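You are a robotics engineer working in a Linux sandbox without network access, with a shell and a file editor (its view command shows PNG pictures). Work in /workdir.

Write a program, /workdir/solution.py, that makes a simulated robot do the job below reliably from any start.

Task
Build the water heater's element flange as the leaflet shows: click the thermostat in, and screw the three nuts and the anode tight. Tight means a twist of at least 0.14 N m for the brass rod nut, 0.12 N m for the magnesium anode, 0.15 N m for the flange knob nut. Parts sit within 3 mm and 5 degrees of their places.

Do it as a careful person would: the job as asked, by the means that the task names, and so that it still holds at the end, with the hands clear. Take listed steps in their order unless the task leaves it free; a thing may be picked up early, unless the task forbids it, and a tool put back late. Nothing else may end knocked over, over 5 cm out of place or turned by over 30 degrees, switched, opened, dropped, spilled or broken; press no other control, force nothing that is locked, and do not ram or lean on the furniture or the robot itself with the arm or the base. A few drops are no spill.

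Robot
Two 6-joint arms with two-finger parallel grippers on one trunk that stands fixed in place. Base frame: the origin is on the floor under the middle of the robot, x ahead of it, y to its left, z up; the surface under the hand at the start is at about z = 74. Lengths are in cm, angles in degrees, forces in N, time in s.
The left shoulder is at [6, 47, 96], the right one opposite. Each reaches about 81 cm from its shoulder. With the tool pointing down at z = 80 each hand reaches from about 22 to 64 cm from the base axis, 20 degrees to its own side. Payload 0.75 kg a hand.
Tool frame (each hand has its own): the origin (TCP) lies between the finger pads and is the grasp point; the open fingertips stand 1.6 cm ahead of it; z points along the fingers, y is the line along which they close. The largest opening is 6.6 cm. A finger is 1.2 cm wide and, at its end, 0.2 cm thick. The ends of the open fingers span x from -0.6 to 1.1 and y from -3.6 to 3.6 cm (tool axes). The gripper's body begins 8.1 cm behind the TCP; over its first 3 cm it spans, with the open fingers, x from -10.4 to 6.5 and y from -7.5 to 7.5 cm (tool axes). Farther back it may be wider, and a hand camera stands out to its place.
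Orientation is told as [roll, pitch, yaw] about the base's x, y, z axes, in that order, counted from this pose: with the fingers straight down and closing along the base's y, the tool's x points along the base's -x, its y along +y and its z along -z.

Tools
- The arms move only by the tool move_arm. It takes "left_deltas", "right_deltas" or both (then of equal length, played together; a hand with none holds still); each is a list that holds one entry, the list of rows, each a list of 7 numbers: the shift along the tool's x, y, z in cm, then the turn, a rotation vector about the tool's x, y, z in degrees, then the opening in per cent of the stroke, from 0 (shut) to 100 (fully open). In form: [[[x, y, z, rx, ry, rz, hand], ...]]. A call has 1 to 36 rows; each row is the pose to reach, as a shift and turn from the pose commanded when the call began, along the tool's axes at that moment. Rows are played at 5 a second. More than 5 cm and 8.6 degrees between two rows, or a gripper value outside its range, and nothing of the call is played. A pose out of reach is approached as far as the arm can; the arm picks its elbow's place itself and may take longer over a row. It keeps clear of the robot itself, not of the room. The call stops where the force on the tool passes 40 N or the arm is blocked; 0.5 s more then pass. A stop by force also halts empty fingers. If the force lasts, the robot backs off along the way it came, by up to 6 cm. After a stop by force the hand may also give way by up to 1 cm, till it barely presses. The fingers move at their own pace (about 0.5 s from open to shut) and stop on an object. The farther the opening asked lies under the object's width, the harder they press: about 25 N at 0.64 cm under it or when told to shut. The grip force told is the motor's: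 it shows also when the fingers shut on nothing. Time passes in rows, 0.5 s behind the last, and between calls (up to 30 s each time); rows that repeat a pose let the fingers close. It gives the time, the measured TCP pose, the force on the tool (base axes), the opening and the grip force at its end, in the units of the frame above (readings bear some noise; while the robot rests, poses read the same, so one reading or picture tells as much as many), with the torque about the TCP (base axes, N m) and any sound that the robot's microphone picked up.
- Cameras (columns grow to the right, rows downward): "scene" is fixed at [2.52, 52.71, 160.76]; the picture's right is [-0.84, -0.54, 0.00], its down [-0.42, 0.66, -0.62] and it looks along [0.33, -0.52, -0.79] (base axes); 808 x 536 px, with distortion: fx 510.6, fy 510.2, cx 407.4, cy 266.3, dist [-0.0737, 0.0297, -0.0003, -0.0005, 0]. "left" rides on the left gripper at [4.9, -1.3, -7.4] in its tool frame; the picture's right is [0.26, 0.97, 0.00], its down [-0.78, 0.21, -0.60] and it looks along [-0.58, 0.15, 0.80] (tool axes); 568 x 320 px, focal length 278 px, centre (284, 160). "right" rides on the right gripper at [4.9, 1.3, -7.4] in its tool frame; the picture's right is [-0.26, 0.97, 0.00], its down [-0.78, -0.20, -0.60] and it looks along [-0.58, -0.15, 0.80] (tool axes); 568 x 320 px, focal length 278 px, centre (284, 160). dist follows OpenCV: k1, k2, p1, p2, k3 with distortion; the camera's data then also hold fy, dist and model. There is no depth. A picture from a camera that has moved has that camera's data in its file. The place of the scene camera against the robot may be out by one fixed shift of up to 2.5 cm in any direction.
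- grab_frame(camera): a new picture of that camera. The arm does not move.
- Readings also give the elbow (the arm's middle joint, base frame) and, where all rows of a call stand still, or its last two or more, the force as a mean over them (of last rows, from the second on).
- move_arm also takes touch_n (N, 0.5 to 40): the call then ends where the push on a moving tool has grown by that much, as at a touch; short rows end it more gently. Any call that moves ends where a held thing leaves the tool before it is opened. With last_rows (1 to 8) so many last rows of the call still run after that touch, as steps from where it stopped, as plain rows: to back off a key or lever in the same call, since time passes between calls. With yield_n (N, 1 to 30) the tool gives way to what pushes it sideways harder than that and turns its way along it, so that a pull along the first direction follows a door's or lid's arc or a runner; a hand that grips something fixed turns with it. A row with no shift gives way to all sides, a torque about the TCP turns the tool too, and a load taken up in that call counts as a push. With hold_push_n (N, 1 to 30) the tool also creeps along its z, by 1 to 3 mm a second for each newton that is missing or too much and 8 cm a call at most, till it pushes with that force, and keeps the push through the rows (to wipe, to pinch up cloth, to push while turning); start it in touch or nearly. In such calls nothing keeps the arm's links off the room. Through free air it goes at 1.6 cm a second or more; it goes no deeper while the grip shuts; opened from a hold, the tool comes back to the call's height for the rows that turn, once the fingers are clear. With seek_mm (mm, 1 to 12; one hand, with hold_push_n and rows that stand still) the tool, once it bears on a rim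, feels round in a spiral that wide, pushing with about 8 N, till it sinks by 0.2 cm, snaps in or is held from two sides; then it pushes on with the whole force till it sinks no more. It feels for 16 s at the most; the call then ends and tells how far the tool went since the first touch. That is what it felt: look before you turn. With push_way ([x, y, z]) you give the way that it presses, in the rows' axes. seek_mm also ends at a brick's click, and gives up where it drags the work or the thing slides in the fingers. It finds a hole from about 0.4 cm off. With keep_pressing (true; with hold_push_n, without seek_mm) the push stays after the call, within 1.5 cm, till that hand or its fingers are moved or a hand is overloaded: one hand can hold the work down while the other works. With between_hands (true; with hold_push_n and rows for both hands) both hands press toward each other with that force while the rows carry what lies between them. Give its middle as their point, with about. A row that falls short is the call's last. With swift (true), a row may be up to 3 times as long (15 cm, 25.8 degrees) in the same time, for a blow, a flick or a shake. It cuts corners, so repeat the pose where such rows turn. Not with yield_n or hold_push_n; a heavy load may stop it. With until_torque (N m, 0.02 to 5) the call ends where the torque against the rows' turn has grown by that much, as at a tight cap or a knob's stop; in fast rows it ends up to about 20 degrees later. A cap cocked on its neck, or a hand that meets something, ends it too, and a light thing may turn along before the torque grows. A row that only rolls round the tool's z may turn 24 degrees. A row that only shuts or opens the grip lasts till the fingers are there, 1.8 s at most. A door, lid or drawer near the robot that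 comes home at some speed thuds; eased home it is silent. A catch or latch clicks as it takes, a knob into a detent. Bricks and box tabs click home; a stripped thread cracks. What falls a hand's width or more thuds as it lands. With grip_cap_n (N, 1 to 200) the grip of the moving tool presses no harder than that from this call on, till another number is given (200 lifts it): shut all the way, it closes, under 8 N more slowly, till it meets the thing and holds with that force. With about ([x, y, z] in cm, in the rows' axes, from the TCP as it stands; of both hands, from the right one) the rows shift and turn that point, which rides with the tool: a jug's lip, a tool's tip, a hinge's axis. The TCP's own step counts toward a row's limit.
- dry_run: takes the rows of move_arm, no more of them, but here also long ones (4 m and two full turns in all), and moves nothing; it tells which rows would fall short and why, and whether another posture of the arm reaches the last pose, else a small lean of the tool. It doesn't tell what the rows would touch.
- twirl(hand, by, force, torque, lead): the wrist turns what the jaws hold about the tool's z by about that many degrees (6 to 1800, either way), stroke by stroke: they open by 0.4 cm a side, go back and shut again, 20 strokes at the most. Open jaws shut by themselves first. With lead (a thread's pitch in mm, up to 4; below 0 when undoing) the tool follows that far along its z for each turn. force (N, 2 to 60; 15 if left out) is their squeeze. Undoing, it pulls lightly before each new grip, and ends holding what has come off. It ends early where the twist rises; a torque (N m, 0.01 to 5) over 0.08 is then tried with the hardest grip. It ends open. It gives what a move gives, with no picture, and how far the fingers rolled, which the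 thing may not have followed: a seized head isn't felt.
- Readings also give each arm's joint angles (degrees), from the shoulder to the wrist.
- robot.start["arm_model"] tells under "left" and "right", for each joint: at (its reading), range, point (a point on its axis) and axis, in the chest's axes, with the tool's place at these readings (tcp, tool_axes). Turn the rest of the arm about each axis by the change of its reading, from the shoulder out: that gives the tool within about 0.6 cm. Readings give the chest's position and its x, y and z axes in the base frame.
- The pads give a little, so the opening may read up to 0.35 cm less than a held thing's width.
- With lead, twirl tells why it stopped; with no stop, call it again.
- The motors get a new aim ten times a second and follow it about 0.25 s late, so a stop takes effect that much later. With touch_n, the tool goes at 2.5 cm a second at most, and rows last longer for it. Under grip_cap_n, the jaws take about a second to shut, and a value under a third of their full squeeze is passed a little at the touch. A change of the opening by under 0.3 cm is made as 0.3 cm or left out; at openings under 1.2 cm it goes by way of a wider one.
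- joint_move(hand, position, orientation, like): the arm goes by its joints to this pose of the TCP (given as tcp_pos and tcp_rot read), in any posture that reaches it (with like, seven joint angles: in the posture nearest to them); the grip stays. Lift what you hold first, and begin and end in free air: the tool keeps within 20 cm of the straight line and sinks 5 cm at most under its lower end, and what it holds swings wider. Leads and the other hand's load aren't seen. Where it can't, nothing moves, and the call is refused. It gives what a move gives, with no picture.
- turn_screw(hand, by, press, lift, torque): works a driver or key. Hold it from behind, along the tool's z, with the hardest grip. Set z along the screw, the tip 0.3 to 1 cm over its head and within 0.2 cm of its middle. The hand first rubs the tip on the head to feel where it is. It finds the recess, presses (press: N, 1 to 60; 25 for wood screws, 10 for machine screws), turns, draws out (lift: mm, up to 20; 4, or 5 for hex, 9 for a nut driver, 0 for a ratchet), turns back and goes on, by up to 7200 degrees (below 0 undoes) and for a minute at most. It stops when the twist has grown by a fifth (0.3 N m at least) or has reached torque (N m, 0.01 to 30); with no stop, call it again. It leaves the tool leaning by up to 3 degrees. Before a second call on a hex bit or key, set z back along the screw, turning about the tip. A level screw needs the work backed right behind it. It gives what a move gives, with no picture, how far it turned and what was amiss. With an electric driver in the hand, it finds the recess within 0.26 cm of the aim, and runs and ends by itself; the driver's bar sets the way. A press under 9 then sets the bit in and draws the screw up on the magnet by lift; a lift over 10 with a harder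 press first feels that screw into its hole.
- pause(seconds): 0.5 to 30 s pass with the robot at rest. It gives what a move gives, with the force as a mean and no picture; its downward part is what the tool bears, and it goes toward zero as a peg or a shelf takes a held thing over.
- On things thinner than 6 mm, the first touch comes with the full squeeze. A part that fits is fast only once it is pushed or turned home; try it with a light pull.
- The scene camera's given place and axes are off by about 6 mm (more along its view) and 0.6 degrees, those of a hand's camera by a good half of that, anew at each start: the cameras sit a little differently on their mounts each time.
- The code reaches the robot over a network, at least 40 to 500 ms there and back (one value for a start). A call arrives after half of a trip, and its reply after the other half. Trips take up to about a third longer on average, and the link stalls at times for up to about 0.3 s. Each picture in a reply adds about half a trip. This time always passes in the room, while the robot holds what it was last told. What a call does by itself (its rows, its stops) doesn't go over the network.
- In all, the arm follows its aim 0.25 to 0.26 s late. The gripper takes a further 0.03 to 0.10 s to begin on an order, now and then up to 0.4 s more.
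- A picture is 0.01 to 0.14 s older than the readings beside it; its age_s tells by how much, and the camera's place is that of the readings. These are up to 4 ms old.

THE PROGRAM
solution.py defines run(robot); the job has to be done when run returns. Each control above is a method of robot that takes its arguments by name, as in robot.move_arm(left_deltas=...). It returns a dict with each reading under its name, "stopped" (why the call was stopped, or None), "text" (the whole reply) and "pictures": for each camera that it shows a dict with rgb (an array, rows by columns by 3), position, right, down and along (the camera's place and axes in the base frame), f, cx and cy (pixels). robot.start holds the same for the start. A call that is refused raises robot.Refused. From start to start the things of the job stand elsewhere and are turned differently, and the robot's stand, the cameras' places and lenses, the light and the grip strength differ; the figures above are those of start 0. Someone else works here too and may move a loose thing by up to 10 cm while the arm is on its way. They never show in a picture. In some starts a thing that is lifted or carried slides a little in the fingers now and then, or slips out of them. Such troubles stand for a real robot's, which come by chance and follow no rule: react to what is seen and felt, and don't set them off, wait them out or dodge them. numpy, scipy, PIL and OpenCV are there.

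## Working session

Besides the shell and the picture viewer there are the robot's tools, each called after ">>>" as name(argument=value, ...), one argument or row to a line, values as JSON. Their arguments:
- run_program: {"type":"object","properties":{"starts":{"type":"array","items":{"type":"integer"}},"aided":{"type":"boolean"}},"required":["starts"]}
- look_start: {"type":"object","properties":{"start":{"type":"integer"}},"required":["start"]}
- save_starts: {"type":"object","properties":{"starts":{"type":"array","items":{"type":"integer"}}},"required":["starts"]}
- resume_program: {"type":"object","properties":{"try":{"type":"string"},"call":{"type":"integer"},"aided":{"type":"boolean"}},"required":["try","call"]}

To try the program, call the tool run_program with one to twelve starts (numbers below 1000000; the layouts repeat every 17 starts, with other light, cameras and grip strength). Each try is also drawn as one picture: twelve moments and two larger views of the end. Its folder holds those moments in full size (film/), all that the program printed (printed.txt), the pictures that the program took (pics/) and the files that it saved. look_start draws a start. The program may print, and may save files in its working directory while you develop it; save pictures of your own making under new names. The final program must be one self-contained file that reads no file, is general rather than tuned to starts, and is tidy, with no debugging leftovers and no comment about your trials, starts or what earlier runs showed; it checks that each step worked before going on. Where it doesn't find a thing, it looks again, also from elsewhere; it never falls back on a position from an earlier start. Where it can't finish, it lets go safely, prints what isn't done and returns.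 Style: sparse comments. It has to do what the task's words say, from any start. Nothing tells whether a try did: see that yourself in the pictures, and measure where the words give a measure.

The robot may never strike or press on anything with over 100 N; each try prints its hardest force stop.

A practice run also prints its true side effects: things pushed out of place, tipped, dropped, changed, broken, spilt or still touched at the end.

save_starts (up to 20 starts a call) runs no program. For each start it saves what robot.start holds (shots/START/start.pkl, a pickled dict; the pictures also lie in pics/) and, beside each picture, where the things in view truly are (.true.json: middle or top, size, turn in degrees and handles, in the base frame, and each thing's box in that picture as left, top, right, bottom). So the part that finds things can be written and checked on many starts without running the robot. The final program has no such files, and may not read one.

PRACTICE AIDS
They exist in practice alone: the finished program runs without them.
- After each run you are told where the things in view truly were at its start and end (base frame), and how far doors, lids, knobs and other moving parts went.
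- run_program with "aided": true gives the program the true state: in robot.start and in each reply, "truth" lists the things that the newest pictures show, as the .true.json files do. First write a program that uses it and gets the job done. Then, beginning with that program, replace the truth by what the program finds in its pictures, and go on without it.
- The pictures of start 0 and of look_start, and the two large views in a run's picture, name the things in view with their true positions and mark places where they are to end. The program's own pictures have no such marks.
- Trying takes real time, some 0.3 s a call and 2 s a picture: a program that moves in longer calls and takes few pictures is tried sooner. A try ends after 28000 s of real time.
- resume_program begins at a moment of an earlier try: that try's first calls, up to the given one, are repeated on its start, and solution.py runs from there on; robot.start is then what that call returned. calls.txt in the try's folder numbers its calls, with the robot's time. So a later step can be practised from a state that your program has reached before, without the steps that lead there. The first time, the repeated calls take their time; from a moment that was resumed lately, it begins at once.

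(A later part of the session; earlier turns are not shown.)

>>> run_program(
  starts=[0,5,7,12,13,15],
  aided=true,
)

```text
start 0: the program ran to its end; ended at 421 s after 248 calls; force stops 0; side effects: none; picture: runs/026_start0/film.png
truly, at the start (base frame, cm): ceramic element block middle [56.4, 29.4, 76.2], turned 129.0 degrees; ceramic element block middle [23.7, 3.9, 76.2], turned -37.0 degrees; ceramic element block middle [28.7, 36.1, 76.2], turned -136.0 degrees; ceramic element block middle [53.0, 20.3, 76.2], turned 147.0 degrees; ceramic element block middle [46.0, 40.2, 76.2], turned 49.0 degrees; sheathed flange middle [45.5, -19.0, 82.7], turned -90.0 degrees; flange gasket middle [32.8, -39.6, 75.5], turned -108.0 degrees; stem thermostat middle [34.5, 36.5, 81.1], turned -90.0 degrees; brass rod nut middle [45.9, 28.6, 75.6], turned 14.0 degrees; flange knob nut middle [24.8, -14.8, 76.1], turned 125.0 degrees; flange knob nut middle [32.5, -25.7, 76.1], turned -97.0 degrees; magnesium anode middle [50.5, -33.5, 84.2], turned -90.0 degrees; element carrier middle [43.5, 2.5, 83.8], turned -90.0 degrees; heater flange work board middle [40.5, 2.5, 76.7], turned -90.0 degrees
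truly, at the end (base frame, cm): sheathed flange middle [43.5, 2.6, 86.3], turned -89.0 degrees; flange gasket middle [32.8, -39.6, 75.5], turned -108.0 degrees; brass rod nut middle [45.9, 28.6, 75.6], turned 14.0 degrees; flange knob nut middle [32.5, -25.7, 76.1], turned -97.0 degrees; magnesium anode middle [50.5, -33.5, 84.2], turned -90.0 degrees; element carrier middle [43.5, 2.5, 83.8], turned -90.0 degrees; heater flange work board middle [40.5, 2.5, 76.7], turned -90.0 degrees; element flange leaflet middle [74.3, 0.0, 87.3], turned -101.0 degrees
shut 4.54 [-0.06  0.08  0.13  0.08  0.    0.07]
 322 held (96.65 0.71) err [-0.14 -0.04 -0.01] yaw 52.8/52.0 lean 0.8/0
 333 over (134.40 0.71) err [ 0.06 -0.19 -0.02] yaw 139.9/139.0 lean 2.5/0 [-0.12 -0.15  6.78 -2.33 -0.93 -0.11]
 341 align (135.42 0.72) err [ 0.04 -0.16 -0.  ] yaw 140.1/140.0 lean 0.2/3 [ 0.04  0.14  4.5  -0.16 -0.06  0.09]
 344 align (139.44 0.74) err [ 0.02 -0.09 -0.07] yaw 140.1/140.0 lean 0.4/3 [ 0.01  0.    4.53 -0.25  0.28  0.08]
 347 plain [ 0.08 -0.11  3.29 -0.49 -0.05  0.24] 4.54 F[2.0, -2.5, 2.1] M[0.04, 0.05, -0.04] []
 347 check (124.31 0.66) err [ 0.01 -0.1   0.02] yaw 140.2/140.0 lean 0.5/2 [ 0.   -0.11  3.32 -0.24  0.41  0.25]
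 350 lower [ 0.05 -0.08  0.11 -0.53 -0.35  0.01] 4.54 F[3.1, -2.4, 2.0] M[0.05, 0.01, -0.1] []
CHECKPOINT stack call 200
 354 plan flange 0.83 right 0 75 0.00
 359 pre (81.20 0.98) err [ 0.05 -0.06 -0.12] yaw -0.0/0.0 lean 0.3/0
 363 shut 5.31 [ 0.08 -0.02 -0.04 -0.03 -0.24 -0.07]
 365 held (129.74 0.85) err [-0.   -0.07 -0.17] yaw -0.9/0.0 lean 0.2/0
 379 over (214.49 0.59) err [-0.02 -0.07 -0.1 ] yaw -1.0/0.0 lean 0.9/1 [-0.2   0.42 18.4   0.65  0.56 -1.03]
 389 align (274.71 0.68) err [-0.02 -0.1  -0.11] yaw -0.4/1.0 lean 1.5/1 [ 0.15 -0.25 15.1  -1.12  0.94 -0.38]
 398 align (260.72 0.65) err [ 0.05 -0.09 -0.03] yaw -0.1/1.0 lean 1.3/1 [-0.12  0.05 15.67 -0.48  1.25 -0.07]
 404 check (283.73 0.67) err [ 0.01 -0.05 -0.11] yaw -0.0/1.0 lean 0.7/1 [-0.18 -0.14 10.79  0.07  0.66 -0.04]
 404 stage (277.35 0.65) err [ 0.02 -0.06 -0.14] yaw -0.0/1.0 lean 0.7/1 [-0.18 -0.15 10.76  0.07  0.67 -0.03]
 407 lower [ 0.04  0.04  8.41  0.39 -0.08 -0.06] 5.31 F[-0.4, 0.8, -4.2] M[0.08, 0.17, -0.14] []
 407 stage (310.03 0.71) err [ 0.05 -0.01 -0.07] yaw 0.1/1.0 lean 0.6/1 [ 0.08  0.07  8.43  0.58 -0.2   0.06]
 411 lower [-0.11 -0.11  2.42 -0.11  0.4  -0.06] 5.31 F[-0.8, -4.5, -4.5] M[0.14, 0.13, 0.08] []
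 411 stage (307.08 0.73) err [-0.   -0.01 -0.07] yaw -0.0/1.0 lean 0.5/1 [-0.05 -0.16  2.34 -0.32  0.33 -0.  ]
 413 lower [ 0.01  0.    0.74  0.16  0.21 -0.3 ] 5.31 F[-0.3, 1.3, -4.2] M[0.01, 0.09, -0.14] []
 413 stage (320.55 0.79) err [-0.05 -0.02 -0.12] yaw -0.3/1.0 lean 0.4/1 [ 0.03  0.04  0.78  0.39  0.16 -0.25]
 415 lower [ 0.14  0.04 -0.11 -0.21 -0.52  0.1 ] 5.31 F[-0.9, -2.1, -1.2] M[-0.12, 0.2, -0.32] []
 415 check (325.20 0.80) err [ 0.03 -0.04 -0.15] yaw 0.1/1.0 lean 0.2/0 [ 0.02  0.05 -0.05 -0.11  0.1   0.11]
 420 flange (319.65 0.87) err [-0.01 -0.04 -0.16] yaw 0.4/1.0 lean 0.3/0 [0.01 0.03 3.44]

start 5: the program ran to its end; ended at 226 s after 128 calls; force stops 0; side effects: flange seal is still touched; picture: runs/026_start5/film.png
truly, at the start (base frame, cm): ceramic element block middle [52.1, 34.6, 76.2], turned 19.0 degrees; ceramic element block middle [45.8, 41.8, 76.2], turned 0.0 degrees; ceramic element block middle [60.9, 4.1, 76.2], turned -123.0 degrees; ceramic element block middle [39.2, 28.5, 76.2], turned -170.0 degrees; ceramic element block middle [29.8, 10.2, 76.2], turned -119.0 degrees; sheathed flange middle [50.5, -19.0, 82.7], turned -90.0 degrees; flange gasket middle [40.5, -38.5, 75.5], turned -105.0 degrees; stem thermostat middle [39.5, 36.5, 81.1], turned -90.0 degrees; brass rod nut middle [35.4, 44.7, 75.6], turned 58.0 degrees; flange knob nut middle [34.9, 3.4, 76.1], turned 153.0 degrees; flange knob nut middle [29.9, -4.7, 76.1], turned -99.0 degrees; magnesium anode middle [55.5, -33.5, 84.2], turned -90.0 degrees; heater flange work board middle [45.5, 2.5, 76.7], turned -90.0 degrees; element carrier middle [48.5, 2.5, 83.8], turned -90.0 degrees
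truly, at the end (base frame, cm): ceramic element block middle [52.1, 34.6, 76.2], turned 19.0 degrees; ceramic element block middle [45.8, 41.8, 76.2], turned 0.0 degrees; ceramic element block middle [60.9, 4.1, 76.2], turned -123.0 degrees; ceramic element block middle [39.2, 28.5, 76.2], turned -170.0 degrees; ceramic element block middle [29.8, 10.2, 76.2], turned -119.0 degrees; sheathed flange middle [48.9, 2.3, 88.2], turned -94.0 degrees; flange gasket middle [48.1, 2.6, 98.1], turned -159.0 degrees; stem thermostat middle [45.5, 1.7, 82.3], turned -90.0 degrees; brass rod nut middle [35.4, 44.7, 75.6], turned 58.0 degrees; flange knob nut middle [34.9, 3.4, 76.1], turned 152.0 degrees; flange knob nut middle [29.9, -4.7, 76.1], turned -99.0 degrees; magnesium anode middle [55.5, -33.5, 84.2], turned -90.0 degrees; element carrier middle [48.3, 2.7, 83.8], turned -91.0 degrees; heater flange work board middle [45.5, 2.5, 76.7], turned -90.0 degrees; element flange leaflet middle [79.3, -5.5, 87.3], turned -94.0 degrees
 -1.65 -3.37] 5.14 F[-4.5, -6.3, 6.4] M[0.0, 0.24, 0.21] []
 175 lower [ 1.01  0.12  2.54  1.05 -1.53  4.68] 5.14 F[-3.3, -3.4, 6.6] M[0.03, 0.2, -0.07] []
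 177 lower [ 1.14 -0.59  2.45  0.58 -1.4  -6.26] 5.14 F[-5.0, -8.3, 6.7] M[0.1, 0.16, 0.16] []
 179 lower [ 0.88 -0.12  2.44  0.72 -1.44 -0.57] 5.14 F[-5.0, -7.2, 5.9] M[0.1, 0.17, 0.01] []
 179 stage (100.21 0.25) err [ 0.49  0.26 -1.16] yaw -1.9/-4.0 lean 3.4/13 [ 1.15 -0.35  2.46 -0.02 -3.41 -1.94]
 181 lower [ 1.3  -0.05  2.15  0.67 -2.59 -0.46] 5.17 F[-8.3, -9.2, 11.4] M[-0.05, 0.04, 0.07] []
 183 lower [ 1.25  0.17  2.03  1.48 -2.27  2.13] 5.14 F[-7.2, -11.5, 11.2] M[0.15, 0.1, 0.26] []
 185 lower [ 1.85 -0.4   1.68  1.84 -2.02 -4.05] 5.14 F[-0.5, -4.2, 8.0] M[0.2, 0.16, 0.15] []
 187 lower [ 1.46  0.35  1.56  2.43 -1.85  3.98] 5.14 F[2.2, 0.1, 7.1] M[0.25, 0.17, -0.08] []
 190 lower [ 0.31  0.7   1.08  2.47 -0.95 -5.57] 5.14 F[-3.2, -5.3, 5.0] M[0.5, 0.18, 0.12] ['heard: pop']
 191 lower [ 0.67  0.55  1.12  2.42 -1.17 -1.05] 5.14 F[-1.3, -1.0, 4.8] M[0.34, 0.3, -0.13] []
 191 check (118.79 0.29) err [-0.1   0.22 -1.1 ] yaw -3.1/-4.0 lean 1.1/9 [ 0.23  0.25  1.1   0.97  0.6  -3.07]
 196 flange (78.62 0.23) err [-0.48  0.2  -2.08] yaw 0.4/-4.0 lean 1.6/11 [-0.09 -0.16  3.42]
 196 plan gasket 0.83 right 140 48 70.00
 212 pre (70.32 0.95) err [-0.33 -0.19 -0.06] yaw -15.0/-15.0 lean 0.4/0
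 217 shut 0.71 [ 0.13  0.05  0.01  0.24 -0.46  0.05]
 218 held (32.66 0.74) err [-0.29  0.08 -0.02] yaw -14.9/-14.0 lean 0.4/0
Traceback (most recent call last):
  File "solution.py", line 1415, in run
    try: main(robot)
         ~~~~^^^^^^^
  File "solution.py", line 1456, in main
    click_thermostat(cell,kind(cell,'thermostat')[0]); fit_flange(cell,fl); fit_gasket(cell,kind(cell,'gasket')[0])
                                                                            ~~~~~~~~~~^^^^^^^^^^^^^^^^^^^^^^^^^^^^^
  File "solution.py", line 1221, in fit_gasket
    watch(cell, plan, at_height(wide, 20), (0, 0, -5), 28)
    ~~~~~^^^^^^^^^^^^^^^^^^^^^^^^^^^^^^^^^^^^^^^^^^^^^^^^^
  File "solution.py", line 1100, in watch
    cell.travel(watcher, cell.find_view(watcher, part, above(mark), heading, 25, distance, path), grip=FULL_OPENING)
                         ~~~~~~~~~~~~~~^^^^^^^^^^^^^^^^^^^^^^^^^^^^^^^^^^^^^^^^^^^^^^^^^^^^^^^^^
  File "solution.py", line 968, in find_view
    raise Trouble(f"the {arm.side} camera cannot get a view of the {part.kind}")
<run_path>.Trouble: the left camera cannot get a view of the gasket

start 7: the program ran to its end; ended at 206 s after 99 calls; force stops 0; side effects: none; picture: runs/026_start7/film.png
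truly, at the start (base frame, cm): ceramic element block middle [29.2, 3.6, 76.2], turned 101.0 degrees; ceramic element block middle [31.5, 27.7, 76.2], turned 137.0 degrees; ceramic element block middle [36.7, 9.6, 76.2], turned 45.0 degrees; ceramic element block middle [47.9, 31.1, 76.2], turned -179.0 degrees; ceramic element block middle [55.6, 31.1, 76.2], turned 75.0 degrees; sheathed flange middle [50.5, -19.0, 82.7], turned -90.0 degrees; flange gasket middle [45.7, -41.7, 75.5], turned 172.0 degrees; stem thermostat middle [39.5, 36.5, 81.1], turned -90.0 degrees; brass rod nut middle [59.5, 24.1, 75.6], turned -16.0 degrees; flange knob nut middle [32.0, -34.1, 76.1], turned -52.0 degrees; flange knob nut middle [59.4, -6.8, 76.1], turned -53.0 degrees; magnesium anode middle [55.5, -33.5, 84.2], turned -90.0 degrees; heater flange work board middle [45.5, 2.5, 76.7], turned -90.0 degrees; element carrier middle [48.5, 2.5, 83.8], turned -90.0 degrees
truly, at the end (base frame, cm): ceramic element block middle [29.2, 3.6, 76.2], turned 100.0 degrees; ceramic element block middle [31.5, 27.7, 76.2], turned 137.0 degrees; ceramic element block middle [36.7, 9.6, 76.2], turned 45.0 degrees; ceramic element block middle [47.9, 31.1, 76.2], turned -179.0 degrees; ceramic element block middle [55.6, 31.1, 76.2], turned 75.0 degrees; sheathed flange middle [50.5, -18.9, 82.7], turned -94.0 degrees; flange gasket middle [45.7, -41.7, 75.5], turned 171.0 degrees; stem thermostat middle [39.5, 36.5, 81.1], turned -90.0 degrees; brass rod nut middle [48.4, 3.6, 92.3], turned -28.0 degrees; flange knob nut middle [32.0, -34.1, 76.1], turned -52.0 degrees; flange knob nut middle [59.4, -6.8, 76.1], turned -53.0 degrees; magnesium anode middle [55.5, -33.5, 84.2],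 turned -90.0 degrees; element carrier middle [48.3, 2.4, 83.8], turned -91.0 degrees; heater flange work board middle [45.5, 2.5, 76.7], turned -90.0 degrees; element flange leaflet middle [79.2, -2.1, 87.3], turned -86.0 degrees
 [ 0.    1.21 16.61] (56.58 0.90) [-0.06 -0.06 -0.35] [ 0.3  -0.29 -0.13]
 152 twist 69.76 [-0.02  0.05  0.15] 2.38 F[-5.4, 3.9, -2.0] M[0.0, -0.19, 0.13] [] None 
 158 turns (55.66 0.69) err [ 0.01  0.02 -0.07] yaw 0.0/62.0 lean 0.0/0 [ 0.01  1.22 16.63] (52.97 0.91) [-0.07 -0.08 -0.05] [ 0.25 -0.27 -0.09]
 164 turns (57.08 0.73) err [ 0.02  0.03 -0.04] yaw 0.0/62.0 lean 0.0/0 [ 0.02  1.23 16.66] (52.26 0.92) [ 0.09  0.22 -0.01] [ 0.21 -0.25 -0.06]
 170 twist 2.21 [-0.12 -0.1   0.16] 2.27 F[-0.4, 2.4, -3.2] M[-0.15, -0.07, 0.04] [] stopped in row 4 (left hand): the torque grew by the amount asked; the commanded pose is now the measured one 
 177 turns (57.69 0.71) err [-0.09  0.02 -0.04] yaw -0.0/62.0 lean 0.0/0 [ 0.01  1.22 16.66] (53.65 0.91) [-0.03 -0.07 -0.1 ] [ 0.16 -0.24 -0.03]
 183 twist 3.29 [-0.23 -0.09  0.17] 2.3 F[-0.9, 2.1, -2.8] M[-0.09, -0.05, 0.05] [] stopped in row 4 (left hand): the torque grew by the amount asked; the commanded pose is now the measured one 
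 190 turns (56.73 0.70) err [-0.09  0.02 -0.04] yaw 0.0/62.0 lean 0.0/0 [ 0.01  1.22 16.66] (51.62 0.91) [-0.05 -0.08  0.04] [ 0.15 -0.22 -0.02]
 192 plan flange 0.77 right 10 68 10.00
 198 pre (67.73 0.86) err [ 0.18 -0.23 -0.07] yaw -0.1/0.0 lean 0.1/0
 203 shut 5.19 [ 0.08  0.03 -0.02 -0.2  -0.25  0.07]
 "solution.py", line 1454, in main
    nut=kind(cell,'nut')[0]; start_thread(cell,nut,ROD); screw_home(cell,nut); fit_flange(cell,fl)
                                                                               ~~~~~~~~~~^^^^^^^^^
  File "solution.py", line 1198, in fit_flange
    plan = planned(cell, part, Pose([0, 0, SHOULDER_TOP]), 19)
  File "solution.py", line 1167, in planned
    pick(cell, plan)
    ~~~~^^^^^^^^^^^^
  File "solution.py", line 1075, in pick
    arm.glide(arm.tool.shifted(lift_of(part) * UP), pace=0.8, free=False)
    ~~~~~~~~~^^^^^^^^^^^^^^^^^^^^^^^^^^^^^^^^^^^^^^^^^^^^^^^^^^^^^^^^^^^^
  File "solution.py", line 273, in glide
    self.play(self.line(self.tool_at(self.aim), pose), **options)
    ~~~~~~~~~^^^^^^^^^^^^^^^^^^^^^^^^^^^^^^^^^^^^^^^^^^^^^^^^^^^^
  File "solution.py", line 243, in play
    self.send(commands + commands[-1:] * rest, options)
    ~~~~~~~~~^^^^^^^^^^^^^^^^^^^^^^^^^^^^^^^^^^^^^^^^^^
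  File "solution.py", line 261, in send
    raise Trouble(f"the {self.side} arm stopped: {reply['stopped']}")
<run_path>.Trouble: the right arm stopped: stopped in row 5 (right hand): the held thing left the tool; the commanded pose is now the measured one

start 12: the program ran to its end; ended at 435 s after 228 calls; force stops 0; side effects: none; picture: runs/026_start12/film.png
truly, at the start (base frame, cm): ceramic element block middle [37.9, 25.6, 76.2], turned 10.0 degrees; ceramic element block middle [47.1, 23.4, 76.2], turned -109.0 degrees; ceramic element block middle [43.5, 45.2, 76.2], turned 148.0 degrees; ceramic element block middle [31.4, 0.9, 76.2], turned 89.0 degrees; ceramic element block middle [57.0, 27.5, 76.2], turned 149.0 degrees; sheathed flange middle [50.5, -19.0, 82.7], turned -90.0 degrees; flange gasket middle [31.5, -29.0, 75.5], turned -174.0 degrees; stem thermostat middle [39.5, 36.5, 81.1], turned -90.0 degrees; brass rod nut middle [32.6, 35.5, 75.6], turned 18.0 degrees; flange knob nut middle [36.3, -40.6, 76.1], turned -87.0 degrees; flange knob nut middle [55.1, -41.6, 76.1], turned 125.0 degrees; magnesium anode middle [55.5, -33.5, 84.2], turned -90.0 degrees; element carrier middle [48.5, 2.5, 83.8], turned -90.0 degrees; heater flange work board middle [45.5, 2.5, 76.7], turned -90.0 degrees
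truly, at the end (base frame, cm): ceramic element block middle [47.1, 23.4, 76.2], turned -109.0 degrees; ceramic element block middle [43.5, 45.2, 76.2], turned 148.0 degrees; ceramic element block middle [31.4, 0.9, 76.2], turned 89.0 degrees; ceramic element block middle [57.0, 27.5, 76.2], turned 149.0 degrees; sheathed flange middle [47.6, 2.4, 86.3], turned -90.0 degrees; flange gasket middle [31.5, -29.0, 75.5], turned -175.0 degrees; stem thermostat middle [39.5, 36.5, 81.1], turned -90.0 degrees; brass rod nut middle [32.6, 35.5, 75.6], turned 18.0 degrees; flange knob nut middle [36.3, -40.6, 76.1], turned -88.0 degrees; flange knob nut middle [55.1, -41.6, 76.1], turned 124.0 degrees; magnesium anode middle [42.5, -6.1, 78.7], turned 178.0 degrees; element carrier middle [48.5, 2.5, 83.8], turned -90.0 degrees; heater flange work board middle [45.5, 2.5, 76.7], turned -90.0 degrees; element flange leaflet middle [80.4, 1.6, 87.3], turned -87.0 degrees
 280 twist 70.23 [ 0.01 -0.04 -0.01] 0.0 F[-6.6, 4.5, -1.3] M[0.05, -0.11, 0.0] [] None 
 285 turns (21.22 0.20) err [7.28 5.6  9.95] yaw -0.0/268.0 lean 0.2/108 [ 1.26 -3.03  4.5 ] (9.20 0.17) [-0.01 -0.15  0.06] [-0.27 -0.21 -0.21]
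 295 turns (24.03 0.23) err [7.27 5.59 9.75] yaw -0.0/268.0 lean 0.2/108 [ 1.26 -3.03  4.3 ] (11.34 0.19) [-0.04  0.02  0.1 ] [-0.27 -0.21 -0.21]
 304 twist 69.91 [-0.05 -0.01  0.02] 0.0 F[-7.1, 6.4, -1.2] M[-0.03, -0.17, 0.1] [] None 
 309 turns (14.66 0.14) err [7.26 5.56 9.95] yaw -0.0/268.0 lean 0.1/108 [ 1.25 -3.04  4.5 ] (7.79 0.15) [0.13 0.01 0.12] [-0.27 -0.21 -0.21]
 318 turns (17.77 0.17) err [7.26 5.57 9.87] yaw 0.0/268.0 lean 0.1/108 [ 1.25 -3.04  4.42] (10.69 0.18) [-0.09  0.1   0.03] [-0.27 -0.21 -0.21]
 329 twist 70.10 [ 0.03 -0.1   0.05] 0.0 F[-5.1, 4.8, -1.7] M[-0.01, -0.14, 0.09] [] None 
 334 turns (22.83 0.22) err [7.28 5.6  9.89] yaw 0.0/268.0 lean 0.2/108 [ 1.26 -3.03  4.44] (8.17 0.15) [ 0.03 -0.13  0.12] [-0.27 -0.21 -0.21]
 343 turns (19.96 0.19) err [7.26 5.57 9.79] yaw 0.0/268.0 lean 0.1/108 [ 1.26 -3.04  4.34] (10.48 0.18) [-0.12 -0.03  0.13] [-0.27 -0.21 -0.21]
 353 twist 70.02 [ 0.04  0.02 -0.  ] 0.0 F[-7.1, 5.9, -1.5] M[-0.02, -0.15, 0.08] [] None 
 359 turns (20.96 0.20) err [7.24 5.55 9.88] yaw 0.0/268.0 lean 0.1/108 [ 1.25 -3.05  4.43] (8.99 0.17) [0.14 0.05 0.11] [-0.27 -0.21 -0.21]
 368 turns (20.67 0.20) err [7.25 5.54 9.87] yaw 0.0/268.0 lean 0.1/108 [ 1.25 -3.05  4.42] (9.21 0.16) [-0.01 -0.13  0.04] [-0.27 -0.21 -0.21]
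 378 twist 70.18 [-0.1   0.06 -0.01] 0.0 F[-6.4, 5.6, -1.5] M[-0.02, -0.14, 0.11] [] None 
 383 turns (17.35 0.17) err [7.27 5.59 9.89] yaw 0.0/268.0 lean 0.2/108 [ 1.26 -3.03  4.44] (6.03 0.11) [0.03 0.08 0.14] [-0.27 -0.21 -0.21]
 393 turns (25.75 0.25) err [7.29 5.62 9.78] yaw -0.0/268.0 lean 0.3/108 [ 1.26 -3.02  4.33] (9.48 0.16) [-0.08 -0.    0.04] [-0.27 -0.21 -0.21]
 403 twist 70.11 [-0.09 -0.02 -0.03] 0.0 F[-6.3, 5.9, -1.5] M[-0.08, -0.2, 0.06] [] None 
 408 turns (21.52 0.21) err [7.29 5.62 9.86] yaw 0.0/268.0 lean 0.3/108 [ 1.26 -3.02  4.41] (7.64 0.13) [ 0.03 -0.09  0.07] [-0.27 -0.21 -0.21]
 417 turns (17.22 0.17) err [7.22 5.51 9.94] yaw -0.0/268.0 lean 0.2/108 [ 1.24 -3.06  4.49] (9.14 0.17) [0.1  0.06 0.02] [-0.27 -0.21 -0.21]
 427 twist 70.21 [-0.11 -0.03  0.02] 0.0 F[-6.6, 5.0, -1.0] M[-0.1, -0.08, 0.09] [] None 
 432 turns (20.70 0.20) err [7.29 5.62 9.94] yaw 0.0/268.0 lean 0.3/108 [ 1.26 -3.02  4.49] (9.91 0.17) [-0.11  0.03  0.12] [-0.27 -0.21 -0.21]

start 13: the program ran to its end; ended at 460 s after 161 calls; force stops 0; side effects: none; picture: runs/026_start13/film.png
truly, at the start (base frame, cm): ceramic element block middle [23.8, 1.6, 76.2], turned -117.0 degrees; ceramic element block middle [37.9, 27.2, 76.2], turned -18.0 degrees; ceramic element block middle [32.4, 5.3, 76.2], turned -14.0 degrees; ceramic element block middle [47.3, 21.6, 76.2], turned -106.0 degrees; ceramic element block middle [22.8, 26.0, 76.2], turned -34.0 degrees; sheathed flange middle [49.1, -19.2, 82.7], turned 8.0 degrees; flange gasket middle [37.5, -41.6, 75.5], turned 158.0 degrees; stem thermostat middle [34.5, 36.5, 81.1], turned -90.0 degrees; brass rod nut middle [38.4, 39.8, 75.6], turned 82.0 degrees; flange knob nut middle [36.2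, 18.3, 76.1], turned -121.0 degrees; flange knob nut middle [49.1, -38.2, 76.1], turned -68.0 degrees; magnesium anode middle [50.5, -33.5, 84.2], turned -90.0 degrees; element carrier middle [43.5, 2.5, 83.8], turned -90.0 degrees; heater flange work board middle [40.5, 2.5, 76.7], turned -90.0 degrees
truly, at the end (base frame, cm): ceramic element block middle [23.8, 1.6, 76.2], turned -117.0 degrees; ceramic element block middle [37.9, 27.2, 76.2], turned -18.0 degrees; ceramic element block middle [32.4, 5.3, 76.2], turned -14.0 degrees; ceramic element block middle [47.3, 21.6, 76.2], turned -106.0 degrees; ceramic element block middle [22.8, 26.0, 76.2], turned -34.0 degrees; sheathed flange middle [43.9, 0.5, 86.3], turned -90.0 degrees; flange gasket middle [37.5, -41.6, 75.5], turned 158.0 degrees; stem thermostat middle [34.5, 36.5, 81.1], turned -90.0 degrees; brass rod nut middle [38.4, 39.8, 75.6], turned 82.0 degrees; flange knob nut middle [36.2, 18.3, 76.1], turned -121.0 degrees; flange knob nut middle [44.0, -6.6, 80.0], turned 145.0 degrees; magnesium anode middle [50.5, -33.5, 84.2], turned -90.0 degrees; element carrier middle [43.9, 0.4, 83.8], turned -89.0 degrees; heater flange work board middle [40.5, 2.5, 76.7], turned -90.0 degrees; element flange leaflet middle [73.7, -5.3, 87.3], turned -82.0 degrees
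.8/1.0 lean 1.5/2 [ 0.03 -0.15  1.19 -0.25  1.48  1.81]
 137 lower [ 0.11  0.13  0.    0.05 -0.34  0.31] 5.15 F[-0.6, -2.6, 0.6] M[-0.24, 0.31, 0.08] []
 137 check (310.03 0.77) err [-0.05 -0.01 -0.13] yaw 0.8/-1.0 lean 0.2/0 [ 0.03  0.06 -0.03 -0.2   0.13  0.84]
 143 flange (310.16 0.83) err [ 0.01 -0.02 -0.14] yaw 0.3/-1.0 lean 0.3/0 [0.03 0.04 3.46]
 143 plan knob 0.89 right 100 42 80.00
 153 pre (52.60 0.72) err [-0.14  0.11  0.01] yaw 22.0/22.0 lean 0.0/0
 158 shut 2.41 [ 0.09 -0.    0.02  0.13 -0.26  0.04]
 160 held (54.04 0.69) err [-0.13  0.19  0.06] yaw 22.2/21.0 lean 0.3/0
 171 over (67.75 0.63) err [ 0.02 -0.05 -0.06] yaw -20.0/-21.0 lean 1.1/0 [ 0.04 -0.24  3.74  0.77 -0.75 -0.01]
 178 align (70.60 0.65) err [ 0.04 -0.06 -0.07] yaw -20.0/-21.0 lean 0.6/1 [ 0.05 -0.06  1.23  0.06 -0.59  0.04]
 180 plain [ 0.   -0.11 -0.11  0.12 -0.67  0.02] 2.41 F[0.8, 0.8, 1.3] M[-0.04, 0.09, 0.14] []
 181 check (75.39 0.69) err [ 0.01 -0.09 -0.06] yaw -20.0/-22.0 lean 1.5/0 [ 0.04 -0.07 -0.16  0.95 -1.14  0.04]
 187 strokes right 130 70 34
 192 turns (79.04 0.77) err [ 0.01 -0.01 -0.1 ] yaw 0.0/-22.0 lean 0.0/0 [ 0.01 -7.01  4.6 ] (225.90 0.75) [-0.01  0.04  0.1 ] [0.02 0.06 0.18]
 221 turns (28.39 0.28) err [ 0.09 -0.02  0.52] yaw -0.0/156.0 lean 0.0/0 [-0.01 -7.02  4.52] (196.72 0.78) [-0.    0.01 -0.12] [ 0.    0.03 -0.06]
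 251 turns (12.65 0.12) err [0.14 0.   0.7 ] yaw -0.0/234.0 lean 0.1/0 [-0.06 -7.    4.6 ] (77.13 0.29) [-0.2  -0.19 -0.14] [ 0.    0.03 -0.06]
 281 turns (29.79 0.27) err [ 0.   -0.01  0.71] yaw 0.0/232.0 lean 0.1/0 [-0.1  -7.01  4.61] (137.59 0.62) [ 0.26  0.66 -0.04] [ 0.05 -0.5  -0.22]
 310 turns (18.23 0.18) err [0.14 0.   0.67] yaw 0.0/232.0 lean 0.0/0 [-0.06 -7.    4.57] (66.01 0.25) [ 0.   -0.4   0.14] [ 0.05 -0.5  -0.22]
 339 turns (14.51 0.14) err [ 0.07 -0.    0.84] yaw -0.0/234.0 lean 0.0/0 [-0.03 -7.    4.74] (62.62 0.25) [ 0.17 -0.1  -0.18] [ 0.05 -0.5  -0.22]
 369 turns (14.83 0.14) err [ 0.03 -0.01  0.94] yaw -0.0/235.0 lean 0.0/0 [ 0.03 -7.01  4.84] (90.14 0.36) [-0.19  0.05  0.  ] [ 0.05 -0.5  -0.22]
 398 turns (8.44 0.08) err [-0.08 -0.    0.98] yaw -0.0/235.0 lean 0.0/0 [ 0.02 -7.    4.88] (79.88 0.33) [0.12 0.02 0.14] [ 0.05 -0.5  -0.22]
 428 turns (9.30 0.09) err [-0.01 -0.    0.9 ] yaw -0.0/235.0 lean 0.0/0 [-0.01 -7.    4.8 ] (92.86 0.39) [-0.2   0.06  0.11] [ 0.05 -0.5  -0.22]
 457 turns (9.68 0.09) err [-0.1 -0.   0.8] yaw 0.0/235.0 lean 0.0/0 [ 0.  -7.   4.7] (93.97 0.37) [-0.15 -0.03  0.  ] [ 0.05 -0.5  -0.22]

start 15: the program ran to its end; ended at 134 s after 73 calls; force stops 0; side effects: flange seal is still touched; picture: runs/026_start15/film.png
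truly, at the start (base frame, cm): ceramic element block middle [31.7, 13.2, 76.2], turned -147.0 degrees; ceramic element block middle [60.9, -1.5, 76.2], turned 123.0 degrees; ceramic element block middle [54.9, 36.9, 76.2], turned 138.0 degrees; ceramic element block middle [61.9, 20.5, 76.2], turned 81.0 degrees; ceramic element block middle [49.3, 26.9, 76.2], turned 82.0 degrees; sheathed flange middle [50.5, -19.0, 82.7], turned -90.0 degrees; flange gasket middle [37.9, -38.0, 75.5], turned 148.0 degrees; stem thermostat middle [39.5, 36.5, 81.1], turned -90.0 degrees; brass rod nut middle [39.7, 0.1, 75.6], turned -4.0 degrees; flange knob nut middle [32.3, 1.1, 76.1], turned -95.0 degrees; flange knob nut middle [28.0, -23.8, 76.1], turned 157.0 degrees; magnesium anode middle [55.5, -33.5, 84.2], turned -90.0 degrees; element carrier middle [48.5, 2.5, 83.8], turned -90.0 degrees; heater flange work board middle [45.5, 2.5, 76.7], turned -90.0 degrees; element flange leaflet middle [78.6, -5.8, 87.3], turned -96.0 degrees
truly, at the end (base frame, cm): ceramic element block middle [31.7, 13.2, 76.2], turned -147.0 degrees; ceramic element block middle [60.9, -1.5, 76.2], turned 123.0 degrees; ceramic element block middle [54.9, 36.9, 76.2], turned 138.0 degrees; ceramic element block middle [61.9, 20.5, 76.2], turned 81.0 degrees; ceramic element block middle [49.3, 26.9, 76.2], turned 82.0 degrees; sheathed flange middle [48.6, 2.6, 86.3], turned -90.0 degrees; flange gasket middle [48.3, 2.3, 97.9], turned 115.0 degrees; stem thermostat middle [39.5, 36.5, 81.1], turned -90.0 degrees; brass rod nut middle [39.7, 0.1, 75.6], turned -4.0 degrees; flange knob nut middle [32.3, 1.1, 76.1], turned -95.0 degrees; flange knob nut middle [28.0, -23.8, 76.1],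 turned 157.0 degrees; magnesium anode middle [55.5, -33.5, 84.2], turned -90.0 degrees; element carrier middle [48.5, 2.5, 83.8], turned -90.0 degrees; heater flange work board middle [45.5, 2.5, 76.7], turned -90.0 degrees; element flange leaflet middle [78.6, -5.8, 87.3], turned -96.0 degrees
rr [-0.1  -0.    0.06] yaw -0.8/-1.0 lean 1.3/1 [ 0.02  0.15 18.66  1.15  0.55 -0.81]
  80 align (256.88 0.66) err [-0.02  0.05  0.07] yaw -0.0/0.0 lean 0.4/1 [ 0.03 -0.03 15.37  0.11  0.4  -0.01]
  86 check (327.72 0.80) err [-0.01  0.    0.1 ] yaw -0.7/-1.0 lean 0.2/0 [-0.04 -0.38 11.    0.12  0.2  -0.67]
  86 stage (327.75 0.79) err [-0.02  0.    0.05] yaw -0.8/-1.0 lean 0.3/0 [-0.06 -0.39 10.95  0.06  0.26 -0.76]
  89 lower [ 0.03  0.03  8.38  0.4   0.04 -0.34] 5.2 F[-0.5, -0.2, -3.9] M[0.05, 0.13, -0.12] []
  89 stage (334.07 0.78) err [-0.04 -0.03  0.02] yaw -0.5/-1.0 lean 0.4/0 [ 0.06  0.03  8.42  0.42 -0.03 -0.46]
  93 lower [-0.06  0.06  2.7   0.29  0.13 -0.08] 5.2 F[-0.3, -0.4, -3.4] M[0.12, 0.13, 0.02] []
  93 stage (328.69 0.80) err [-0.03  0.03  0.03] yaw -0.2/0.0 lean 0.5/0 [-0.05  0.09  2.73  0.43  0.18 -0.16]
  95 lower [-0.01  0.17  0.77  0.32  0.13 -0.12] 5.2 F[0.3, -0.8, -4.4] M[0.1, 0.16, 0.07] []
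  95 stage (324.83 0.82) err [ 0.01 -0.   -0.01] yaw -0.3/0.0 lean 0.3/0 [-0.    0.14  0.79  0.32  0.06 -0.32]
  98 lower [ 0.2   0.17  0.04  0.31 -0.65  0.03] 5.2 F[-0.7, -0.4, -0.9] M[0.05, 0.21, 0.04] []
  98 check (324.45 0.82) err [-0.04  0.02 -0.01] yaw 0.3/0.0 lean 0.4/0 [0.06 0.16 0.09 0.35 0.02 0.35]
 103 flange (297.08 0.84) err [-0.04  0.03 -0.01] yaw -0.5/0.0 lean 0.1/0 [0.05 0.15 3.59]
 103 plan gasket 0.56 right -130 53 -280.00
 120 pre (71.37 0.93) err [-0.24  0.13  0.04] yaw -122.0/238.0 lean 0.4/0
 125 shut 0.65 [ 0.2  -0.07  0.06 -0.24 -0.55 -0.12]
 127 held (39.57 0.94) err [-0.2  -0.05 -0.  ] yaw -121.9/234.0 lean 1.5/1
Traceback (most recent call last):
  File "solution.py", line 1415, in run
    try: main(robot)
         ~~~~^^^^^^^
  File "solution.py", line 1462, in main
    fit_flange(cell,fl); fit_gasket(cell,kind(cell,'gasket')[0]); do_knob(cell,0)
                         ~~~~~~~~~~^^^^^^^^^^^^^^^^^^^^^^^^^^^^^
  File "solution.py", line 1221, in fit_gasket
    watch(cell, plan, at_height(wide, 20), (0, 0, -5), 28)
    ~~~~~^^^^^^^^^^^^^^^^^^^^^^^^^^^^^^^^^^^^^^^^^^^^^^^^^
  File "solution.py", line 1100, in watch
    cell.travel(watcher, cell.find_view(watcher, part, above(mark), heading, 25, distance, path), grip=FULL_OPENING)
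                         ~~~~~~~~~~~~~~^^^^^^^^^^^^^^^^^^^^^^^^^^^^^^^^^^^^^^^^^^^^^^^^^^^^^^^^^
  File "solution.py", line 968, in find_view
    raise Trouble(f"the {arm.side} camera cannot get a view of the {part.kind}")
<run_path>.Trouble: the left camera cannot get a view of the gasket
```

```bash
cd /workdir; cut -c1-175 runs/026_start0/printed.txt | head -75
```

```text
layout 0 59.7
  59 plan thermostat 0.44 left 0 30 0.00
  64 pre (145.74 0.87) err [-0.11  0.1  -0.02] yaw 0.1/0.0 lean 0.2/0
  71 shut 2.50 [ 0.2   0.17  0.03 -0.21 -0.32  0.32]
  74 held (133.69 0.87) err [-0.06  0.09 -0.1 ] yaw 0.2/0.0 lean 0.5/0
  85 over (162.73 0.94) err [ 0.17  0.03 -0.03] yaw -0.0/0.0 lean 2.2/0 [-0.17  0.11  3.13 -0.16  2.17 -0.03]
  94 align (164.78 0.90) err [ 0.15  0.08 -0.1 ] yaw 0.1/0.0 lean 0.1/2 [-0.15  0.1   1.05  0.15  0.02  0.06]
 101 align (166.66 0.92) err [ 0.24  0.06 -0.03] yaw -0.2/0.0 lean 0.3/2 [ 0.01  0.08  1.22  0.13  0.31 -0.23]
 103 plain [ 0.02 -0.01  0.02  0.18  0.04 -0.33] 2.5 F[-1.7, 2.3, 4.3] M[0.15, 0.06, 0.12] []
 105 check (126.91 0.93) err [ 0.12 -0.01 -0.13] yaw -0.7/0.0 lean 0.9/2 [ 0.    0.03  0.02  0.38 -0.81 -0.72]
 107 click 10 [ 0.05  0.01 -0.12  0.44 -0.86 -0.81] snap 2.5 F[2.0, -2.1, 13.7] M[-0.14, 0.12, -0.04] ['heard: snap']
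 111 plan block 0.89 left 90 42 250.00
 128 pre (83.14 0.73) err [-0.11  0.03 -0.02] yaw 139.0/139.0 lean 0.0/0
 134 shut 4.54 [ 0.19  0.01 -0.08 -0.23 -0.18 -0.14]
 136 held (105.66 0.78) err [-0.17  0.01 -0.04] yaw 138.9/139.0 lean 1.8/0
 147 over (125.96 0.66) err [-0.06 -0.07 -0.12] yaw 159.9/160.0 lean 2.2/1 [-0.29 -0.22 17.49 -1.92  1.13 -0.15]
 154 align (142.03 0.70) err [-0.08 -0.15 -0.02] yaw 160.0/160.0 lean 0.4/3 [ 0.01 -0.15 14.98  0.35  0.28 -0.03]
 161 align (140.47 0.69) err [-0.03 -0.16 -0.07] yaw 160.0/160.0 lean 0.5/3 [-0.04 -0.05 15.03  0.45  0.24 -0.02]
 163 plain [-0.   -0.11 13.69  0.46  0.35  0.06] 4.54 F[-0.9, 1.8, 2.2] M[0.12, 0.12, -0.09] []
 163 check (136.52 0.67) err [-0.04 -0.1  -0.09] yaw 160.0/160.0 lean 0.6/3 [-0.04 -0.19 13.71  0.45  0.35  0.05]
 169 lower [-0.05  0.03 -0.02 -0.16 -0.18  0.16] 4.54 F[-1.1, 1.4, 4.2] M[0.0, 0.11, -0.07] []
 174 plan block 0.77 left -70 35 -70.00
 178 pre (76.30 0.66) err [-0.02  0.1  -0.05] yaw -46.0/-46.0 lean 0.1/0
 183 shut 4.45 [ 0.02  0.    0.08 -0.   -0.16 -0.02]
 185 held (101.86 0.76) err [-0.    0.01 -0.18] yaw -46.1/-46.0 lean 0.6/0
 201 over (138.26 0.75) err [ 0.06  0.01 -0.06] yaw -0.1/0.0 lean 1.4/1 [-0.16  0.33 14.65  1.07  0.93 -0.1 ]
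 210 align (137.32 0.74) err [ 0.03 -0.1  -0.02] yaw -0.1/0.0 lean 0.6/0 [-0.07 -0.19 12.28  0.54  0.3  -0.12]
 213 align (131.62 0.72) err [ 0.04 -0.13 -0.1 ] yaw -0.1/0.0 lean 0.6/0 [ 0.03 -0.02 12.3   0.54  0.26 -0.06]
 215 plain [ 0.07  0.04 10.95  0.59  0.31  0.14] 4.45 F[1.0, -1.5, 1.1] M[0.13, 0.09, -0.05] []
 215 check (129.82 0.70) err [ 0.04 -0.11 -0.04] yaw 0.1/0.0 lean 0.8/0 [ 0.03  0.01 10.96  0.69  0.44  0.12]
 220 lower [ 0.05 -0.06 -0.07 -0.27 -0.07  0.15] 4.45 F[-1.3, 1.3, 5.5] M[0.17, 0.19, -0.02] []
 225 plan block 0.89 left -180 42 -80.00
 231 pre (48.32 0.43) err [-0.01  0.11 -0.05] yaw -141.0/219.0 lean 0.1/0
 236 shut 4.54 [ 0.3  -0.12  0.2  -0.17 -0.29 -0.1 ]
 238 held (98.61 0.75) err [ 0.1   0.22 -0.13] yaw -140.6/219.0 lean 0.8/1
 246 over (136.47 0.72) err [ 0.01 -0.22 -0.04] yaw 99.8/100.0 lean 2.0/1 [-0.37 -0.37 11.66 -1.87 -0.75 -0.21]
 254 align (122.03 0.65) err [-0.07 -0.07  0.02] yaw 100.1/100.0 lean 2.0/3 [-0.09  0.17  9.62  1.79  0.86  0.12]
 259 align (123.24 0.66) err [-0.06 -0.06 -0.03] yaw 100.0/100.0 lean 1.0/1 [-0.06  0.06  9.67  0.95  0.24  0.01]
 261 plain [-0.09  0.1   8.34  0.98  0.18  0.06] 4.54 F[0.5, -1.3, 1.7] M[0.07, 0.06, -0.1] []
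 261 check (122.34 0.65) err [-0.09  0.01  0.07] yaw 100.1/100.0 lean 1.0/1 [-0.1   0.03  8.37  1.01  0.13  0.11]
 266 lower [-0.02  0.01 -0.01  0.   -0.17  0.03] 4.54 F[-1.1, 2.2, 4.9] M[0.06, 0.03, -0.05] []
 270 plan block 0.90 left 30 42 -80.00
 274 pre (77.75 0.69) err [ 0.02  0.   -0.03] yaw -123.0/236.0 lean 0.1/0
 279 shut 4.54 [ 0.29 -0.13 -0.06 -0.28 -0.26 -0.25]
 281 held (87.09 0.63) err [ 0.13 -0.03 -0.02] yaw -123.4/236.0 lean 0.8/0
 287 over (120.12 0.63) err [ 0.04 -0.1  -0.02] yaw -110.1/250.0 lean 2.1/1 [-0.42  0.07  9.28 -1.62 -1.38 -0.1 ]
 295 align (118.65 0.62) err [ 0.06 -0.11 -0.01] yaw -110.0/250.0 lean 0.1/3 [-0.05 -0.01  7.19 -0.1   0.1   0.01]
 298 plain [ 0.07 -0.11  5.8  -0.35 -0.2   0.16] 4.54 F[2.2, -1.9, 2.4] M[0.06, 0.08, -0.1] []
 298 check (112.44 0.59) err [ 0.07 -0.11 -0.  ] yaw -109.8/250.0 lean 0.1/3 [ 0.08 -0.11  5.8   0.04 -0.13  0.17]
 301 lower [ 0.12 -0.08  0.03 -0.19 -0.26 -0.04] 4.54 F[0.2, 0.6, 3.1] M[-0.04, -0.13, 0.03] []
 306 plan block 0.89 left 150 42 290.00
 316 pre (67.21 0.58) err [-0.06 -0.   -0.01] yaw 53.0/53.0 lean 0.1/0
 321 shut 4.54 [-0.06  0.08  0.13  0.08  0.    0.07]
 322 held (96.65 0.71) err [-0.14 -0.04 -0.01] yaw 52.8/52.0 lean 0.8/0
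 333 over (134.40 0.71) err [ 0.06 -0.19 -0.02] yaw 139.9/139.0 lean 2.5/0 [-0.12 -0.15  6.78 -2.33 -0.93 -0.11]
 341 align (135.42 0.72) err [ 0.04 -0.16 -0.  ] yaw 140.1/140.0 lean 0.2/3 [ 0.04  0.14  4.5  -0.16 -0.06  0.09]
 344 align (139.44 0.74) err [ 0.02 -0.09 -0.07] yaw 140.1/140.0 lean 0.4/3 [ 0.01  0.    4.53 -0.25  0.28  0.08]
 347 plain [ 0.08 -0.11  3.29 -0.49 -0.05  0.24] 4.54 F[2.0, -2.5, 2.1] M[0.04, 0.05, -0.04] []
 347 check (124.31 0.66) err [ 0.01 -0.1   0.02] yaw 140.2/140.0 lean 0.5/2 [ 0.   -0.11  3.32 -0.24  0.41  0.25]
 350 lower [ 0.05 -0.08  0.11 -0.53 -0.35  0.01] 4.54 F[3.1, -2.4, 2.0] M[0.05, 0.01, -0.1] []
CHECKPOINT stack call 200
 354 plan flange 0.83 right 0 75 0.00
 359 pre (81.20 0.98) err [ 0.05 -0.06 -0.12] yaw -0.0/0.0 lean 0.3/0
 363 shut 5.31 [ 0.08 -0.02 -0.04 -0.03 -0.24 -0.07]
 365 held (129.74 0.85) err [-0.   -0.07 -0.17] yaw -0.9/0.0 lean 0.2/0
 379 over (214.49 0.59) err [-0.02 -0.07 -0.1 ] yaw -1.0/0.0 lean 0.9/1 [-0.2   0.42 18.4   0.65  0.56 -1.03]
 389 align (274.71 0.68) err [-0.02 -0.1  -0.11] yaw -0.4/1.0 lean 1.5/1 [ 0.15 -0.25 15.1  -1.12  0.94 -0.38]
 398 align (260.72 0.65) err [ 0.05 -0.09 -0.03] yaw -0.1/1.0 lean 1.3/1 [-0.12  0.05 15.67 -0.48  1.25 -0.07]
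 404 check (283.73 0.67) err [ 0.01 -0.05 -0.11] yaw -0.0/1.0 lean 0.7/1 [-0.18 -0.14 10.79  0.07  0.66 -0.04]
 404 stage (277.35 0.65) err [ 0.02 -0.06 -0.14] yaw -0.0/1.0 lean 0.7/1 [-0.18 -0.15 10.76  0.07  0.67 -0.03]
 407 lower [ 0.04  0.04  8.41  0.39 -0.08 -0.06] 5.31 F[-0.4, 0.8, -4.2] M[0.08, 0.17, -0.14] []
 407 stage (310.03 0.71) err [ 0.05 -0.01 -0.07] yaw 0.1/1.0 lean 0.6/1 [ 0.08  0.07  8.43  0.58 -0.2   0.06]
 411 lower [-0.11 -0.11  2.42 -0.11  0.4  -0.06] 5.31 F[-0.8, -4.5, -4.5] M[0.14, 0.13, 0.08] []
 411 stage (307.08 0.73) err [-0.   -0.01 -0.07] yaw -0.0/1.0 lean 0.5/1 [-0.05 -0.16  2.34 -0.32  0.33 -0.  ]
 413 lower [ 0.01  0.    0.74  0.16  0.21 -0.3 ] 5.31 F[-0.3, 1.3, -4.2] M[0.01, 0.09, -0.14] []
```

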